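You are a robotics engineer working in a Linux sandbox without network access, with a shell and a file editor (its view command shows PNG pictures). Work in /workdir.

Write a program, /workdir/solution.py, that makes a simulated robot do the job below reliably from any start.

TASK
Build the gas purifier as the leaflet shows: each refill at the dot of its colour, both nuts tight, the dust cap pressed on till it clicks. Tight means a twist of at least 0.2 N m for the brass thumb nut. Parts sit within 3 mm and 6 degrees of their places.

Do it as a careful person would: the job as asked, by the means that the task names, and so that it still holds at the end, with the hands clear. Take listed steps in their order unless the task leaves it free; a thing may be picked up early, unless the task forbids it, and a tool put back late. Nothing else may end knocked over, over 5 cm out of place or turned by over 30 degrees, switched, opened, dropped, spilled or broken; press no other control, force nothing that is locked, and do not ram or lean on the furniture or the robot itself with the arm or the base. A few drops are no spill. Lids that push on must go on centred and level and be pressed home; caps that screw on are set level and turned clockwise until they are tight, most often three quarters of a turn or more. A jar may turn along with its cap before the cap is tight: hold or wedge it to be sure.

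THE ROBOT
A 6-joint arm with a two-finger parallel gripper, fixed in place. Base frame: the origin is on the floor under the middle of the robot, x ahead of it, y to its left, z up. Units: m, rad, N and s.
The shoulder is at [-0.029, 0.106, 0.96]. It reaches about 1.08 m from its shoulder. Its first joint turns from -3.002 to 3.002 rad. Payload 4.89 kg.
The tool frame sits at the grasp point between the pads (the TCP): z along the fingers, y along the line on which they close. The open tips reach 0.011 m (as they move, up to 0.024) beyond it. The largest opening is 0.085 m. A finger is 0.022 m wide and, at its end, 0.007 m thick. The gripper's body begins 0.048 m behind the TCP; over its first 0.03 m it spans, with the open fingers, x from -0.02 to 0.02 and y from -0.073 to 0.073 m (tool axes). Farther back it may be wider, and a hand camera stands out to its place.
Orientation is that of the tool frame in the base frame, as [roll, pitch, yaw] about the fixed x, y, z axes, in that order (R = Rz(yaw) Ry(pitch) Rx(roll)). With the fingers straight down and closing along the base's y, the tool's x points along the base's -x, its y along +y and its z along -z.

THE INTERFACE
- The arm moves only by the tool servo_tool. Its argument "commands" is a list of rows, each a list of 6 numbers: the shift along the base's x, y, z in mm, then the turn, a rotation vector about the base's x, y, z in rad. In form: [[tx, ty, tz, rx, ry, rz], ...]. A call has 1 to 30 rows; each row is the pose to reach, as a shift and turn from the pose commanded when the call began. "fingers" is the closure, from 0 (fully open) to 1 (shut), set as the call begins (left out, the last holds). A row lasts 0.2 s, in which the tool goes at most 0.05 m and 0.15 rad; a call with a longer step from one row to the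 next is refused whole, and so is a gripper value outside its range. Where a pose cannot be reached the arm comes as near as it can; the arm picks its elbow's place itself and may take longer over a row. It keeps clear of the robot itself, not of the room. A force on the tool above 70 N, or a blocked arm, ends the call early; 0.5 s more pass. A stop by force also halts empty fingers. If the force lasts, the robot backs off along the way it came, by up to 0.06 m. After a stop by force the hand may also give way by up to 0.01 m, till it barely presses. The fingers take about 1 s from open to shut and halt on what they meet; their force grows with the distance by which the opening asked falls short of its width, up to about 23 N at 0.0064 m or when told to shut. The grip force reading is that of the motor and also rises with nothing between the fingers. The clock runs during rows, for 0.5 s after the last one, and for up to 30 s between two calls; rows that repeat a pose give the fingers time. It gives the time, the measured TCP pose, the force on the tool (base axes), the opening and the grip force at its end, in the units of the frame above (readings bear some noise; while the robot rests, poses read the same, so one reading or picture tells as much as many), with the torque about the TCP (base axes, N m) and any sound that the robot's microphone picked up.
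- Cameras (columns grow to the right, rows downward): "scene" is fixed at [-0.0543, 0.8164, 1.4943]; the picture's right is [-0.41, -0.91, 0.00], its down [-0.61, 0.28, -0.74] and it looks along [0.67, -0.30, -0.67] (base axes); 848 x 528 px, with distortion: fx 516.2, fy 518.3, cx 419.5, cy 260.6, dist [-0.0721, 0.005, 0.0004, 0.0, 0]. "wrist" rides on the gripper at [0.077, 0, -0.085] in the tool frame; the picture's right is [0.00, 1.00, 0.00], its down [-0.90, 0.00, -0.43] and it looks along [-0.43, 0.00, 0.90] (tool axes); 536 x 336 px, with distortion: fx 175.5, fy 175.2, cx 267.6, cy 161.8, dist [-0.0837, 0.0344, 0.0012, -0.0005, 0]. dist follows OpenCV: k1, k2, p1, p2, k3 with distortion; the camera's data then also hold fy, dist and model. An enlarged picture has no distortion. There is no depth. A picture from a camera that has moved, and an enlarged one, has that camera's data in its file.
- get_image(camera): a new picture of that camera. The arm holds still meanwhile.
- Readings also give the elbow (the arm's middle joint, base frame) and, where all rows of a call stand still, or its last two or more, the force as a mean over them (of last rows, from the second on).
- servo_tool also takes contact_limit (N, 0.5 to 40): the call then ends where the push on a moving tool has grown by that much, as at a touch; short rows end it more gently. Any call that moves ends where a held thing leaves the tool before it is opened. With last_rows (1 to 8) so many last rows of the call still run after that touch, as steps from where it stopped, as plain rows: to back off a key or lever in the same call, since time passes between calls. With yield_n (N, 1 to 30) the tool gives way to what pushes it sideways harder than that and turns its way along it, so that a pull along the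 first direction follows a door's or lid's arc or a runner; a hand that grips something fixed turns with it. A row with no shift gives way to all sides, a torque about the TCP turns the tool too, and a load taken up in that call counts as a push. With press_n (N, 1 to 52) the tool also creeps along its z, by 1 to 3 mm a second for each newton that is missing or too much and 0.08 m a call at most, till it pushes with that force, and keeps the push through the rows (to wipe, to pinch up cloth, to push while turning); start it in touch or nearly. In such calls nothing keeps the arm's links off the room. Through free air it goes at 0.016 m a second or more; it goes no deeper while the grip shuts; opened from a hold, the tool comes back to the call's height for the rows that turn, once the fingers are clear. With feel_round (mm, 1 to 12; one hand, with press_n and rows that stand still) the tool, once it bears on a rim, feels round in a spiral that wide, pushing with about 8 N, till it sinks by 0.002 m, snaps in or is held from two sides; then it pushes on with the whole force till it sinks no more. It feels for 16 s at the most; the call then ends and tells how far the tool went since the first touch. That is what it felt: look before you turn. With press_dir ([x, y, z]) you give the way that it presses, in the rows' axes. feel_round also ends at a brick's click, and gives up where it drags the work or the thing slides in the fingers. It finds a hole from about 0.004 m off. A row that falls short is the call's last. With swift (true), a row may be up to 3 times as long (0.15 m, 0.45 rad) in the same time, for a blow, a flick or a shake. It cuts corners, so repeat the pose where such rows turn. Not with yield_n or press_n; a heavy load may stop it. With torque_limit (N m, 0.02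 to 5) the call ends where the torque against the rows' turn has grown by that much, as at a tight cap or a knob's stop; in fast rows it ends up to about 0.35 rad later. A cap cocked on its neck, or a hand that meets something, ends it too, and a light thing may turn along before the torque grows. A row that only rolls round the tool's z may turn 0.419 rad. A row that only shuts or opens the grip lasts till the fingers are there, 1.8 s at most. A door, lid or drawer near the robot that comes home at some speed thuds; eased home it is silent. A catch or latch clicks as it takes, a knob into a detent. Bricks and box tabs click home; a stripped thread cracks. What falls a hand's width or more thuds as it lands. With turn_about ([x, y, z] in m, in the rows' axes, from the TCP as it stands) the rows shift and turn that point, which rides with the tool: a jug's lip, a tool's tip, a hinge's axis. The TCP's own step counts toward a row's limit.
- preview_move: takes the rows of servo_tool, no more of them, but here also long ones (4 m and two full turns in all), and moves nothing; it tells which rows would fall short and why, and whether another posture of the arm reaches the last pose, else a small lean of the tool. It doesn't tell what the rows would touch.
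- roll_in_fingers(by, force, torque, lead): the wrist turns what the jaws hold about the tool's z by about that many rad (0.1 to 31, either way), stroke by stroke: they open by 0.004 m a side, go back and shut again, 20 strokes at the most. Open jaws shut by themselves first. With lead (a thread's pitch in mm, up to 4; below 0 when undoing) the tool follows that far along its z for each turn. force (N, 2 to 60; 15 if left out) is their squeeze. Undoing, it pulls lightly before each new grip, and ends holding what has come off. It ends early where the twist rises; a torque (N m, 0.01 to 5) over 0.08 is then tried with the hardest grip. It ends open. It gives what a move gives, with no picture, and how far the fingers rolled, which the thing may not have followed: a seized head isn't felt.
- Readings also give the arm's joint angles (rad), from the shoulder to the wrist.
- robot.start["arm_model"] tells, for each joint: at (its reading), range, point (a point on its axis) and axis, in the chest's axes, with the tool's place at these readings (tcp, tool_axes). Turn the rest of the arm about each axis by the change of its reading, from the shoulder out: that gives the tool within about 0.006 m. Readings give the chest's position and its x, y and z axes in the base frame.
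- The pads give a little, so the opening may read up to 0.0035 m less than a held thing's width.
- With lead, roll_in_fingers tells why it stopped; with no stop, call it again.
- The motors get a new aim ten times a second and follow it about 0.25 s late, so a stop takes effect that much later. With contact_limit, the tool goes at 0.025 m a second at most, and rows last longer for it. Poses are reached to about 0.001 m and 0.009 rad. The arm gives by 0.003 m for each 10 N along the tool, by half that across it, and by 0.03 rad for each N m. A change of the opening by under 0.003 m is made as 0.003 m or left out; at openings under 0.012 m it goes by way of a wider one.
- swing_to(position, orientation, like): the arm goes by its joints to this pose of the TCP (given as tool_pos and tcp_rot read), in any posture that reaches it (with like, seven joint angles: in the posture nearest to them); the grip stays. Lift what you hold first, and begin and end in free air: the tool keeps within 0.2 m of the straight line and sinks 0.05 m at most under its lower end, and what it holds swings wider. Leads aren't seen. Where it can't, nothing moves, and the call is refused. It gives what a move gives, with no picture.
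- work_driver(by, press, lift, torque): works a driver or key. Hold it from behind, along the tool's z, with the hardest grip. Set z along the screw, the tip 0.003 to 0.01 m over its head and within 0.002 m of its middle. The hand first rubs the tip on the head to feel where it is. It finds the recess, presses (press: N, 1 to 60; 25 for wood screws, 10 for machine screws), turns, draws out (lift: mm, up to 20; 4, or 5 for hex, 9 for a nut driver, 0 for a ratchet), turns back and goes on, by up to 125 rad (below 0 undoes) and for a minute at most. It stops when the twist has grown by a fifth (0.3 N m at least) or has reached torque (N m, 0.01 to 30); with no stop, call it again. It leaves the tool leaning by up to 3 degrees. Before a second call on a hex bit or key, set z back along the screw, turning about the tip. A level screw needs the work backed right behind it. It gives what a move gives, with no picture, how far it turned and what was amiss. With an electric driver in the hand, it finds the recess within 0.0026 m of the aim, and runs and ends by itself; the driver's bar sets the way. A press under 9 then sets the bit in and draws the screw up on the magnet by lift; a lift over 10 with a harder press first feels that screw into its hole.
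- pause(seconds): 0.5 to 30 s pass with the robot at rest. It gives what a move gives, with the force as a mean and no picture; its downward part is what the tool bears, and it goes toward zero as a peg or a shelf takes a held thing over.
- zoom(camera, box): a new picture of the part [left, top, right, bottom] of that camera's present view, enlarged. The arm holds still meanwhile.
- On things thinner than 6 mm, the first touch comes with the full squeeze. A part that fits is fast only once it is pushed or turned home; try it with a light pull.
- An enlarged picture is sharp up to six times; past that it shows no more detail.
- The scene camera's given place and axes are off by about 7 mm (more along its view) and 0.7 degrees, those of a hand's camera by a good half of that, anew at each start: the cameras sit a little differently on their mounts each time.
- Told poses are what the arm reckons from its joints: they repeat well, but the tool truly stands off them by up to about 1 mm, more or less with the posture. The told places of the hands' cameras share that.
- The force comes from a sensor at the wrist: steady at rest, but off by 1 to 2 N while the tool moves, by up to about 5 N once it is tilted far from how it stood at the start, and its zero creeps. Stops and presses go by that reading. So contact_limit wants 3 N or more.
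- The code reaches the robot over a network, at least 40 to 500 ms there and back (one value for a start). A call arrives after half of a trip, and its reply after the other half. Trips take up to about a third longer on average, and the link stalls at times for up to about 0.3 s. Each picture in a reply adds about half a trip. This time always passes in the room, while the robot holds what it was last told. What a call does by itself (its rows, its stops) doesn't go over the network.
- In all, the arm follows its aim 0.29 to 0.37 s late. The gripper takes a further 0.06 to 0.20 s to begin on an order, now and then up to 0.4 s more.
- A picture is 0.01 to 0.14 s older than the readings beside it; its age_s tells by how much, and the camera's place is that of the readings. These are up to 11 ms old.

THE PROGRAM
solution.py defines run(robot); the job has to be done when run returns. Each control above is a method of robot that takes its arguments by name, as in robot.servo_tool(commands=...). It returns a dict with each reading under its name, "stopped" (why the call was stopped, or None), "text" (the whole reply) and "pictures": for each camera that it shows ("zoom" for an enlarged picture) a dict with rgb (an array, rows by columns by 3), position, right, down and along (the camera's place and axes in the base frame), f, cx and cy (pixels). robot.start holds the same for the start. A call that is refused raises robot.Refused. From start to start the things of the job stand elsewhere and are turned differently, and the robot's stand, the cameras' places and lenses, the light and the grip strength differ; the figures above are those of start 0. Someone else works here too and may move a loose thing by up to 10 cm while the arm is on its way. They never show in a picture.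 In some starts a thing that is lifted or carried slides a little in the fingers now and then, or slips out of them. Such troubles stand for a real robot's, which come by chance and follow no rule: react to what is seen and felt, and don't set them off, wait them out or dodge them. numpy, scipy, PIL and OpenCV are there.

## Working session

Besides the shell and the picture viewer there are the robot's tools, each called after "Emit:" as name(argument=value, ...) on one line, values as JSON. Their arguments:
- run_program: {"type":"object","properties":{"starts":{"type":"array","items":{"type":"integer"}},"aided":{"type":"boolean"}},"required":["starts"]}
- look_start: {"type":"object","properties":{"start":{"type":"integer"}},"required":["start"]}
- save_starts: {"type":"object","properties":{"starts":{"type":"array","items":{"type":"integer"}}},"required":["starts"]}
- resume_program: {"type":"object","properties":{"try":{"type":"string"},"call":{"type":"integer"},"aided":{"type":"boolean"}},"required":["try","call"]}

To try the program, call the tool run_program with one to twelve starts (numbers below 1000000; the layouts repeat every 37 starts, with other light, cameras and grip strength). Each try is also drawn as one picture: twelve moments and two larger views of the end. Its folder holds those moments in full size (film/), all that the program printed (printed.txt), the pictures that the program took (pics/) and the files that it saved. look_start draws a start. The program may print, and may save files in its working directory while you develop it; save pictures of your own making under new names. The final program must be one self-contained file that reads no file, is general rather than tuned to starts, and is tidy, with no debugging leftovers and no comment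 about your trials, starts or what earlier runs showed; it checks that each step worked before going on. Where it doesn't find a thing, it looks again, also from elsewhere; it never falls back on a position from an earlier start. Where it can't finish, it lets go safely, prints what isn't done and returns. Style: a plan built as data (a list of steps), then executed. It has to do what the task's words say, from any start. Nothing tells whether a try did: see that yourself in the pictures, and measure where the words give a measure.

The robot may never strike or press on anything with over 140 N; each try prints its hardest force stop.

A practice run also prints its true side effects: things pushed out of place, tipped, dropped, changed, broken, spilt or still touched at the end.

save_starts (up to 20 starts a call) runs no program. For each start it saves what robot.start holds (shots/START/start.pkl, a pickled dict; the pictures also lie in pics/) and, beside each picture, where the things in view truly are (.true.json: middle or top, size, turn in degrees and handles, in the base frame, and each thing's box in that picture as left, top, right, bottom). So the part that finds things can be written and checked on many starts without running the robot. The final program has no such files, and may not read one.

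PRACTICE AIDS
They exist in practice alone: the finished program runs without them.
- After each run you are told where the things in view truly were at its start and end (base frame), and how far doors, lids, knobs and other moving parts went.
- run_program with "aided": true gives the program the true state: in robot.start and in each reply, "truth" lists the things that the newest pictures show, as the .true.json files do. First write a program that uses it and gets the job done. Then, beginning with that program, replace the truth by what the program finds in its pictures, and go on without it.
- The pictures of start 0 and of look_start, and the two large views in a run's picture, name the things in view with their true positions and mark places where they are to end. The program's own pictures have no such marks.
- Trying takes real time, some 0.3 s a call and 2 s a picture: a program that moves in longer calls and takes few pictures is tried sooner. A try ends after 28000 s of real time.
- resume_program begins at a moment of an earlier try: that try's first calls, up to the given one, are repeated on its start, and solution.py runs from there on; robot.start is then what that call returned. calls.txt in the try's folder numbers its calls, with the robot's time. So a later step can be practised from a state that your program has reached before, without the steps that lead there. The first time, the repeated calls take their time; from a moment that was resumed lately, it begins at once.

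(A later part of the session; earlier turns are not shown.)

```bash
cd /workdir; for s in 2 7 12 16; do echo == $s; awk '/STEP 16/{f=1} f' runs/043_start$s/log.txt | grep -v -E " (near|far|round)#| spot |jaws are shut" | sed 's/np.float64//g; s/\[.t.,.*//; s/ *[-0-9., ]*\]\] |//' | cut -c1-190 | head -62; done
```

```text
== 2
  50.3 STEP 16 clamp bar over the studs call 42
  88.5 seek#22 clamp bar ((0.96), 0.89, False) [-0.06 0.11 0.44] -0.30 6.96
  88.5 carry ((2.0848969703617968), 0, 0)
  95.5 hover#24 0.91 0.80 [0.48 -0.15 -0.14]
  98.4 down 0.00
 100.0 grip 31.90 40.90 [0.40 0.20 0.90]
 110.1 base#25 1.00 [1.00 1.00 1.00] [-0.18 0.05 -0.19] 0.96
 110.1 load#26 0.70 [0.70 0.63 0.41 0.31 0.33 0.08] [-0.71 -0.14 0.45] [-0.01 0.09 -0.01] 31.90
 113.5 load#27 0.77 [0.77 0.70 0.39 0.29 0.28 0.14] [0.09 0.09 0.32] [-0.00 -0.33 -0.17] 31.90
 115.5 miss 0.78 1.02
 116.7 miss 0.24 0.90
 116.7 lined [0.20 0.06 32.13]
 120.6 lower [-0.10 1.08 0.53] [1.00 0.60 -1.30] [-0.10 0.12 0.02]
 127.2 top 0.35 [0.40 -0.10 1.10]
 128.3 STEP 17 thumb nut at the blue end call 68
 135.7 seek#29 thumb nut ((0.99), 0.3, True) [0.28 0.91 -0.22] 9.06 0.00
 135.7 carry ((0.0055466829130168035), 0, -90)
 140.7 hover#31 0.61 0.97 [1.35 0.24 -0.15]
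 143.4 down 0.00
 144.8 grip 26.90 40.30 [1.30 -1.10 0.60]
 152.3 base#32 1.00 [1.00 1.00 1.00] [0.04 0.46 0.13] -0.11
 152.3 load#33 0.69 [0.69 0.47 0.05 0.24 0.26 0.01] [-0.01 0.19 0.06] [0.00 0.16 -0.00] 26.90
 155.4 load#34 0.62 [0.60 0.62 0.03 0.18 0.19 0.02] [-0.67 0.03 2.40] [-0.01 0.10 -0.00] 26.90
 155.4 base#35 1.00 [1.00 1.00 1.00] [-0.03 0.01 0.30] -0.20
 157.3 miss 0.80 0.04
 157.3 lined [-0.16 0.76 20.47]
 159.1 lower [0.18 1.48 13.47] [1.20 -0.10 1.00] [0.04 0.05 -0.01]
 159.1 load#36 0.80 [0.57 0.57 0.07 0.21 0.21 0.03] [-0.76 -0.00 2.80] [-0.00 3.81 0.00] 26.90
 210.1 roll#37 170.68 the grip shut on nothing fingers rolled: 6.859 | strokes: 4 | stopped: the grip shut on nothing [0.02 0.21 -0.01] ['stopped', 'text', 't', 'tool_pos', 'tcp_rot', 'conta
 229.1 top 6.19 [1.30 0.00 1.70]
 235.5 top 6.19 [1.10 -0.50 1.50]
 241.8 top 6.29 [1.50 0.20 1.60]
 243.0 TROUBLE the top of the thumb nut is +6 mm off
 251.1 seek thumb nut not found
 259.3 seek#47 thumb nut ((0.99), 0.56, True) [0.72 0.20 -1.35] 7.15 0.00
 265.9 seek#50 thumb nut ((1.0), 0.53, False) [-1.32 1.13 5.89] 8.29 157.48
 265.9 carry None
 265.9 stage ((10.74832344830349), 45, [23, 45], (1.93421667571414e-16), array([639., 277., 763.]))
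 272.8 hover#52 0.22 0.77 [-0.50 0.75 -0.01]
 272.8 TROUBLE the thumb nut is not where it was seen
 276.0 ERROR Trouble('2 attempts have failed')
== 7
  55.1 STEP 16 clamp bar over the studs call 42
  94.2 seek#22 clamp bar ((0.97), 0.97, False) [-0.57 0.75 0.82] -0.24 7.71
  94.2 carry ((6.721166323261103), 0, 0)
 100.7 hover#24 0.97 0.78 [-0.29 0.40 -0.09]
 103.5 down 0.00
 104.9 grip 32.10 28.30 [0.40 0.20 0.20]
 114.9 base#25 1.00 [1.00 1.00 1.00] [0.02 -0.41 0.10] -0.59
 114.9 load#26 0.78 [0.78 0.74 0.33 0.33 0.24 0.15] [-0.42 0.32 0.27] [0.01 0.22 0.15] 32.10
 118.8 load#27 0.73 [0.73 0.70 0.42 0.39 0.29 0.15] [-0.28 0.27 0.42] [0.01 0.06 0.11] 32.10
 120.8 miss 0.61 1.30
 122.0 miss 0.91 1.19
 123.2 miss 1.28 1.07
 124.4 miss 0.84 1.30
 125.7 miss 1.01 1.19
 125.7 lined [-0.09 0.64 31.96]
 129.5 lower [0.22 0.15 -0.24] [0.20 0.10 -2.60] [0.01 0.03 0.01]
 136.2 top -0.33 [0.40 -0.30 0.80]
 137.4 STEP 17 thumb nut at the blue end call 71
 144.3 seek#29 thumb nut ((0.99), 0.39, True) [-0.09 0.70 -0.88] 0.30 0.00
 144.3 carry ((0.05175931942696678), 0, -90)
 149.3 hover#31 0.67 1.00 [-0.16 1.05 -0.20]
 152.2 down 0.00
 153.7 grip 26.70 29.20 [0.40 0.10 0.50]
 160.7 base#32 1.00 [1.00 1.00 1.00] [-0.22 -0.18 0.02] 0.97
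 160.7 load#33 0.72 [0.64 0.72 0.12 0.28 0.23 0.02] [-0.71 0.40 2.10] [-0.01 0.16 -0.00] 26.70
 164.2 load#34 0.67 [0.66 0.67 0.15 0.32 0.31 0.10] [-0.69 0.33 2.10] [-0.02 0.10 -0.00] 26.70
 164.2 base#35 1.00 [1.00 1.00 1.00] [-0.05 -0.11 0.09] -0.32
 166.6 miss 0.41 0.07
 166.6 lined [0.19 -0.33 20.60]
 168.5 lower [0.26 0.80 12.80] [2.80 0.80 -1.70] [0.10 -0.16 0.00]
 168.5 load#36 0.91 [0.63 0.91 0.17 0.32 0.30 0.16] [-0.89 0.50 2.26] [-0.01 0.20 -0.00] 26.70
 189.4 roll#37 178.35 the grip shut on nothing fingers rolled: 1.92 | strokes: 2 | stopped: the grip shut on nothing [0.01 -0.06 0.00] ['stopped', 'text', 't', 'tool_pos', 'tcp_rot', 'contac
 209.5 top 6.56 [-0.10 0.10 0.30]
 216.0 top 6.76 [0.20 0.00 0.70]
 222.4 top 6.56 [0.20 0.40 0.30]
 223.7 TROUBLE the top of the thumb nut is +7 mm off
 232.4 seek thumb nut not found
 243.5 seek#47 thumb nut ((1.0), 0.54, True) [-1.02 0.31 0.43] 7.71 0.00
 249.9 seek#50 thumb nut ((0.99), 0.35, True) [-0.64 0.27 1.39] 9.10 0.00
 249.9 carry ((0.04722353948236445), 0, -90)
 253.1 hover#52 0.63 0.97 [0.25 0.00 -0.23]
 256.1 down 0.00
 257.5 grip 26.70 29.20 [0.00 -0.60 -0.30]
 262.9 base#53 1.00 [1.00 1.00 1.00] [0.00 0.14 -0.10] 0.34
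 262.9 load#54 0.69 [0.69 0.63 0.09 0.32 0.31 0.06] [-0.07 0.41 0.04] [0.01 0.08 0.00] 26.70
 266.2 load#55 0.66 [0.66 0.63 0.35 0.38 0.44 0.32] [0.05 0.43 0.01] [-0.00 0.12 0.00] 26.70
 266.2 base#56 1.00 [1.00 1.00 1.00] [-0.13 -0.15 0.01] 0.01
 268.5 miss 0.42 0.07
 268.5 lined [-0.10 0.40 22.55]
 269.8 lower [-0.08 0.38 22.55] [0.40 0.00 1.00] [0.05 -0.01 0.03]
 269.8 load#57 0.68 [0.68 0.63 0.38 0.32 0.30 0.54] [0.04 0.40 0.02] [0.00 0.14 0.00] 26.70
 335.1 roll#58 180.44 None fingers rolled: 17.628 | strokes: 7 [-0.01 -0.01 0.03] ['stopped', 'text', 't', 'tool_pos', 'tcp_rot', 'contact_force', 'mean force', 'torque', 'opening', 'grasp_f
 400.2 roll#59 179.64 None fingers rolled: 15.708 | strokes: 6 [0.05 -0.07 0.01] ['stopped', 'text', 't', 'tool_pos', 'tcp_rot', 'contact_force', 'mean force', 'torque', 'opening', 'grasp_fo
 463.5 roll#60 181.04 None fingers rolled: 15.708 | strokes: 6 [0.05 -0.02 0.01] ['stopped', 'text', 't', 'tool_pos', 'tcp_rot', 'contact_force', 'mean force', 'torque', 'opening', 'grasp_fo
 527.4 roll#61 181.94 None fingers rolled: 15.708 | strokes: 6 [0.03 -0.07 0.01] ['stopped', 'text', 't', 'tool_pos', 'tcp_rot', 'contact_force', 'mean force', 'torque', 'opening', 'grasp_fo
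 591.0 roll#62 181.44 None fingers rolled: 15.708 | strokes: 6 [0.14 -0.07 0.02] ['stopped', 'text', 't', 'tool_pos', 'tcp_rot', 'contact_force', 'mean force', 'torque', 'opening', 'grasp_fo
 654.4 roll#63 182.44 None fingers rolled: 15.708 | strokes: 6 [0.06 -0.10 0.02] ['stopped', 'text', 't', 'tool_pos', 'tcp_rot', 'contact_force', 'mean force', 'torque', 'opening', 'grasp_fo
 660.1 top 21.06 [-0.10 -0.50 1.20]
 666.1 top 21.06 [0.10 -0.10 0.90]
 672.8 top 21.16 [0.30 -0.60 0.90]
 674.0 TROUBLE the top of the thumb nut is +21 mm off
 676.9 ERROR Trouble('2 attempts have failed')
== 12
  61.7 STEP 16 clamp bar over the studs call 60
  99.9 seek#37 clamp bar ((0.95), 0.95, False) [-0.42 1.06 0.13] -0.93 0.27
  99.9 carry ((8.026519238874947), 0, 180)
 104.9 hover#39 0.96 0.80 [0.44 0.06 0.17]
 107.3 down 0.00
 108.6 grip 32.00 36.10 [-0.10 0.50 -0.10]
 112.7 TROUBLE stopped in row 4: the held thing left the tool; the commanded pose is now the measured one
 174.1 seek#55 clamp bar ((0.95), 0.97, False) [-0.41 1.00 0.11] -0.94 0.08
 174.1 carry ((1.519498619583958), 0, 180)
 177.6 hover#57 0.96 0.80 [0.54 0.10 0.14]
 180.4 down 0.00
 181.7 grip 32.00 36.10 [-0.40 -0.40 -0.50]
 186.5 base#58 1.00 [1.00 1.00 1.00] [-0.08 -0.10 0.21] 0.16
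 186.5 load#59 0.81 [0.36 0.74 0.81 0.30 0.23 0.16] [0.73 0.62 4.40] [-0.01 -0.39 0.05] 32.00
 189.8 load#60 0.77 [0.42 0.77 0.75 0.31 0.30 0.15] [-0.24 0.60 4.57] [-0.00 -0.17 0.02] 32.00
 191.4 miss 1.10 0.29
 192.5 miss 1.27 1.32
 193.6 miss 1.15 1.10
 194.7 miss 0.75 1.10
 195.8 miss 1.55 2.27
 195.8 lined [-0.83 0.70 32.59]
 199.7 lower [-0.71 -0.10 -0.01] [-0.40 0.00 -2.30] [-0.01 -0.04 -0.02]
 205.8 top -0.35 [0.00 -0.50 0.60]
 206.9 STEP 17 thumb nut at the blue end call 133
 212.8 seek#62 thumb nut ((0.99), 0.42, True) [1.09 0.31 1.12] 9.90 0.00
 212.8 carry ((0.24965732448646433), 0, -100)
 217.1 hover#64 0.62 0.93 [0.14 0.37 -0.21]
 219.8 down 0.00
 221.1 grip 26.40 35.90 [0.50 -0.70 0.00]
 228.3 base#65 1.00 [1.00 1.00 1.00] [-0.05 0.23 0.56] 0.99
 228.3 load#66 0.61 [0.55 0.61 0.05 0.22 0.24 0.06] [-0.52 0.30 2.29] [0.00 0.18 -0.00] 26.40
 231.1 load#67 0.55 [0.52 0.50 0.04 0.25 0.23 0.03] [-0.33 0.39 1.89] [0.00 3.86 -0.00] 26.40
 231.1 base#68 1.00 [1.00 1.00 1.00] [-0.38 -0.12 0.31] -0.80
 233.6 miss 0.24 0.01
 233.6 lined [-0.22 0.05 20.94]
 235.8 lower [-0.17 0.63 5.64] [0.20 -0.40 0.30] [0.04 -0.02 0.02]
 235.8 load#69 0.65 [0.59 0.33 0.10 0.23 0.02 0.10] [0.07 0.37 1.74] [-0.00 7.62 -0.00] 26.40
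 302.6 roll#70 162.18 None fingers rolled: 19.897 | strokes: 7 [0.04 -0.02 -0.01] ['stopped', 'text', 't', 'tool_pos', 'tcp_rot', 'contact_force', 'mean force', 'torque', 'opening', 'grasp_f
 366.6 roll#71 161.48 None fingers rolled: 15.708 | strokes: 6 [-0.01 0.04 -0.01] ['stopped', 'text', 't', 'tool_pos', 'tcp_rot', 'contact_force', 'mean force', 'torque', 'opening', 'grasp_f
 391.7 roll#72 161.32 the twist at the wrist rose to the torque asked for fingers rolled: 2.286 | strokes: 3 | stopped: the twist at the wrist rose to the torque asked for [0.07 0.01 -0.01] 
 397.9 top 0.02 [0.00 -0.30 1.00]
 399.0 base#73 0.00 [0.00 0.00 0.02] [0.00 0.00 0.00] -0.00
 399.0 STEP 18 thumb nut at the black end call 167
 405.7 seek#75 thumb nut ((0.99), 0.37, True) [-0.51 0.94 1.21] 10.08 0.00
 405.7 carry ((0.23910039064961408), 0, -100)
 408.8 hover#77 0.59 0.93 [0.12 0.64 -0.21]
 411.4 down 0.00
 412.8 grip 26.40 35.50 [0.60 -0.60 0.10]
 420.4 base#78 1.00 [1.00 1.00 1.00] [0.26 -0.42 -0.75] 0.91
 420.4 load#79 0.63 [0.63 0.57 0.11 0.21 0.11 0.06] [-0.40 0.30 0.03] [-0.00 0.04 0.00] 26.40
 423.2 load#80 0.61 [0.58 0.58 0.10 0.21 0.08 0.04] [0.73 0.32 -0.03] [0.01 4.78 0.00] 26.40
 423.2 base#81 1.00 [1.00 1.00 1.00] [-0.17 0.14 -0.59] -0.31
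 426.0 miss 0.59 0.01
 426.0 lined [0.06 -0.56 19.92]
 427.4 lower [-0.11 -0.92 17.42] [-0.20 0.10 0.10] [0.00 -0.02 0.00]
 427.4 load#82 0.61 [0.61 0.31 0.22 0.23 0.10 0.11] [-0.59 0.64 -0.05] [0.02 0.02 0.00] 26.40
 450.4 roll#83 174.94 the grip shut on nothing fingers rolled: 4.189 | strokes: 2 | stopped: the grip shut on nothing [-0.02 0.09 -0.01] ['stopped', 'text', 't', 'tool_pos', 'tcp_rot', 'cont
 468.6 top 7.21 [0.30 -0.10 0.90]
 474.7 top 7.31 [0.70 0.40 0.50]
 480.8 top 7.41 [0.10 0.30 0.90]
 481.9 TROUBLE the top of the thumb nut is +7 mm off
 489.8 seek thumb nut not found
== 16
  50.4 STEP 16 clamp bar over the studs call 42
  89.5 seek#22 clamp bar ((0.93), 0.89, False) [-0.83 0.60 0.57] 15.28 0.56
  89.5 carry ((1.6223662753761665), 0, 0)
  95.5 hover#24 0.95 0.81 [0.72 -0.30 0.10]
  98.2 down 0.00
 100.2 grip 31.90 25.50 [-0.30 0.60 0.00]
 107.9 base#25 1.00 [1.00 1.00 1.00] [-0.23 -0.18 -0.04] 0.66
 107.9 load#26 0.89 [0.89 0.85 0.24 0.26 0.17 0.06] [-0.62 0.43 0.30] [-0.01 0.41 0.11] 31.90
 111.3 load#27 0.87 [0.87 0.80 0.30 0.27 0.16 0.06] [-0.56 0.44 0.31] [-0.02 0.35 0.02] 31.90
 113.0 miss 0.73 0.09
 114.1 miss 0.91 0.28
 115.3 miss 0.30 0.09
 115.3 lined [-0.01 0.23 32.23]
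 119.1 lower [-0.40 0.12 0.53] [0.20 1.00 -1.80] [-0.11 0.01 -0.04]
 125.3 top 0.34 [0.80 0.90 1.70]
 126.5 STEP 17 thumb nut at the blue end call 69
 133.0 seek#29 thumb nut ((1.0), 0.5, False) [-1.36 1.74 4.77] 8.54 160.59
 133.0 carry None
 133.0 stage ((4.223869312688752), 45, [26, 45], (1.8323016715005025e-16), array([632., 271., 764.]))
 140.2 hover#31 0.24 0.77 [-1.32 0.43 -0.10]
 140.2 TROUBLE the thumb nut is not where it was seen
 151.9 seek#33 thumb nut ((1.0), 0.51, True) [0.84 -0.42 -4.92] 7.88 0.00
 157.8 seek#36 thumb nut ((0.97), 0.35, True) [-0.68 -0.55 2.24] 10.12 0.00
 157.8 carry ((0.07939609397545298), 0, -80)
 160.8 hover#38 0.60 0.97 [0.83 1.05 -0.21]
 163.5 down 0.00
 164.8 grip 26.90 25.80 [0.70 0.30 0.70]
 171.1 base#39 1.00 [1.00 1.00 1.00] [0.18 0.28 0.49] -0.23
 171.1 load#40 0.60 [0.60 0.43 0.11 0.24 0.24 0.04] [-0.15 0.58 0.09] [0.01 0.10 0.00] 26.90
 174.4 load#41 0.59 [0.56 0.56 0.09 0.24 0.23 0.02] [1.32 0.42 0.12] [0.01 5.45 -0.00] 26.90
 174.4 base#42 1.00 [1.00 1.00 1.00] [-0.29 0.10 0.38] -0.28
 177.2 miss 0.40 0.06
 177.2 lined [0.38 0.02 20.42]
 179.2 lower [-0.06 -0.27 7.92] [-0.30 0.70 0.70] [-0.05 0.05 -0.02]
 179.2 load#43 0.71 [0.50 0.33 0.12 0.24 0.04 0.12] [0.09 0.50 1.94] [-0.01 8.94 0.00] 26.40
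 244.7 roll#44 161.47 None fingers rolled: 17.628 | strokes: 7 [-0.09 -0.01 -0.03] ['stopped', 'text', 't', 'tool_pos', 'tcp_rot', 'contact_force', 'mean force', 'torque', 'opening', 'grasp_
 309.1 roll#45 158.87 None fingers rolled: 15.708 | strokes: 6 [-0.11 0.05 -0.05] ['stopped', 'text', 't', 'tool_pos', 'tcp_rot', 'contact_force', 'mean force', 'torque', 'opening', 'grasp_f
 357.4 roll#46 158.01 the twist at the wrist rose to the torque asked for fingers rolled: 5.358 | strokes: 5 | stopped: the twist at the wrist rose to the torque asked for [-0.04 0.04 -0.02]
 363.7 top 0.52 [0.40 1.10 1.50]
 364.8 base#47 1.00 [1.00 1.00 1.00] [0.15 -0.11 0.12] -0.44
 364.8 STEP 18 thumb nut at the black end call 119
 372.0 seek#49 thumb nut ((0.97), 0.38, True) [-0.62 1.48 -0.05] 8.47 0.00
 372.0 carry ((0.0532986636939677), 0, -90)
 375.0 hover#51 0.68 0.98 [1.28 0.35 -0.14]
 377.7 down 0.00
 379.0 grip 26.40 25.60 [0.80 0.60 0.60]
 383.8 base#52 1.00 [1.00 1.00 1.00] [0.02 -0.45 -0.77] 0.63
 383.8 load#53 0.66 [0.66 0.64 0.02 0.20 0.08 0.03] [-0.09 0.51 0.01] [0.01 -0.10 -0.00] 26.40
 386.8 load#54 0.66 [0.66 0.64 0.08 0.24 0.22 0.06] [-0.09 0.56 0.01] [0.01 -0.12 -0.00] 26.40
 386.8 base#55 1.00 [1.00 1.00 1.00] [-0.10 0.38 -0.41] -0.21
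 388.9 miss 0.70 0.05
 388.9 lined [0.27 0.65 20.35]
 391.0 lower [-0.38 1.70 7.16] [4.60 -0.10 0.80] [-0.02 0.03 -0.01]
 391.0 load#56 0.65 [0.65 0.58 0.17 0.22 0.09 0.18] [-0.19 0.62 -0.02] [0.01 -0.14 -0.00] 26.40
 455.0 roll#57 162.77 None fingers rolled: 17.628 | strokes: 7 [-0.21 -0.01 -0.04] ['stopped', 'text', 't', 'tool_pos', 'tcp_rot', 'contact_force', 'mean force', 'torque', 'opening', 'grasp_
 517.8 roll#58 161.48 None fingers rolled: 15.708 | strokes: 6 [-0.09 0.09 -0.06] ['stopped', 'text', 't', 'tool_pos', 'tcp_rot', 'contact_force', 'mean force', 'torque', 'opening', 'grasp_f
 591.2 roll#59 161.49 None fingers rolled: 9.704 | strokes: 8 [-0.20 0.10 -0.03] ['stopped', 'text', 't', 'tool_pos', 'tcp_rot', 'contact_force', 'mean force', 'torque', 'opening', 'grasp_fo
 603.9 roll#60 161.49 the twist at the wrist rose to the torque asked for fingers rolled: 0.017 | strokes: 2 | stopped: the twist at the wrist rose to the torque asked for [-0.22 0.07 -0.03]
 610.1 top 1.31 [1.00 1.10 0.80]
 611.2 base#61 1.00 [1.00 1.00 1.00] [-0.01 -0.18 -0.23] -1.17
 611.2 DONE 
```

```bash
cd /workdir && ls && wc -l src/*
```

```text
build.sh
dev.sh
g.py
lg.sh
m1.py
m2.py
m3.py
maps
mont.py
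mz.py
off.py
pics
rect.py
runs
seq.py
shots
show.py
solution.py
src
src_old31
src_old38
start0
t1.py
v
   194 src/10_geometry.py
   157 src/20_things.py
   162 src/30_arm.py
   124 src/40_views.py
   118 src/45_fitting.py
   235 src/50_planning.py
    99 src/55_depth.py
    34 src/60_finding.py
   153 src/62_search.py
   223 src/65_scout.py
   172 src/70_handler.py
   250 src/75_builder.py
    23 src/80_plan.py
    13 src/90_run.py
    66 src/dev_aided.py
    34 src/dev_ckpt.py
    39 src/dev_collect.py
    22 src/dev_log.py
    19 src/dev_run.py
    37 src/dev_survey.py
    37 src/dev_x.py
    45 src/explore_lib.py
  2256 total
Run 041: topple cause was NOT a pivot: base.pose lost orthonormality (x3 per see_base) -> seat 20 mm off. FIXED. Beware pose@inverse(pose) feedback loops.
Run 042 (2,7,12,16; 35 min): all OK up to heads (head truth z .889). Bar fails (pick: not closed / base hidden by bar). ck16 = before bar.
```

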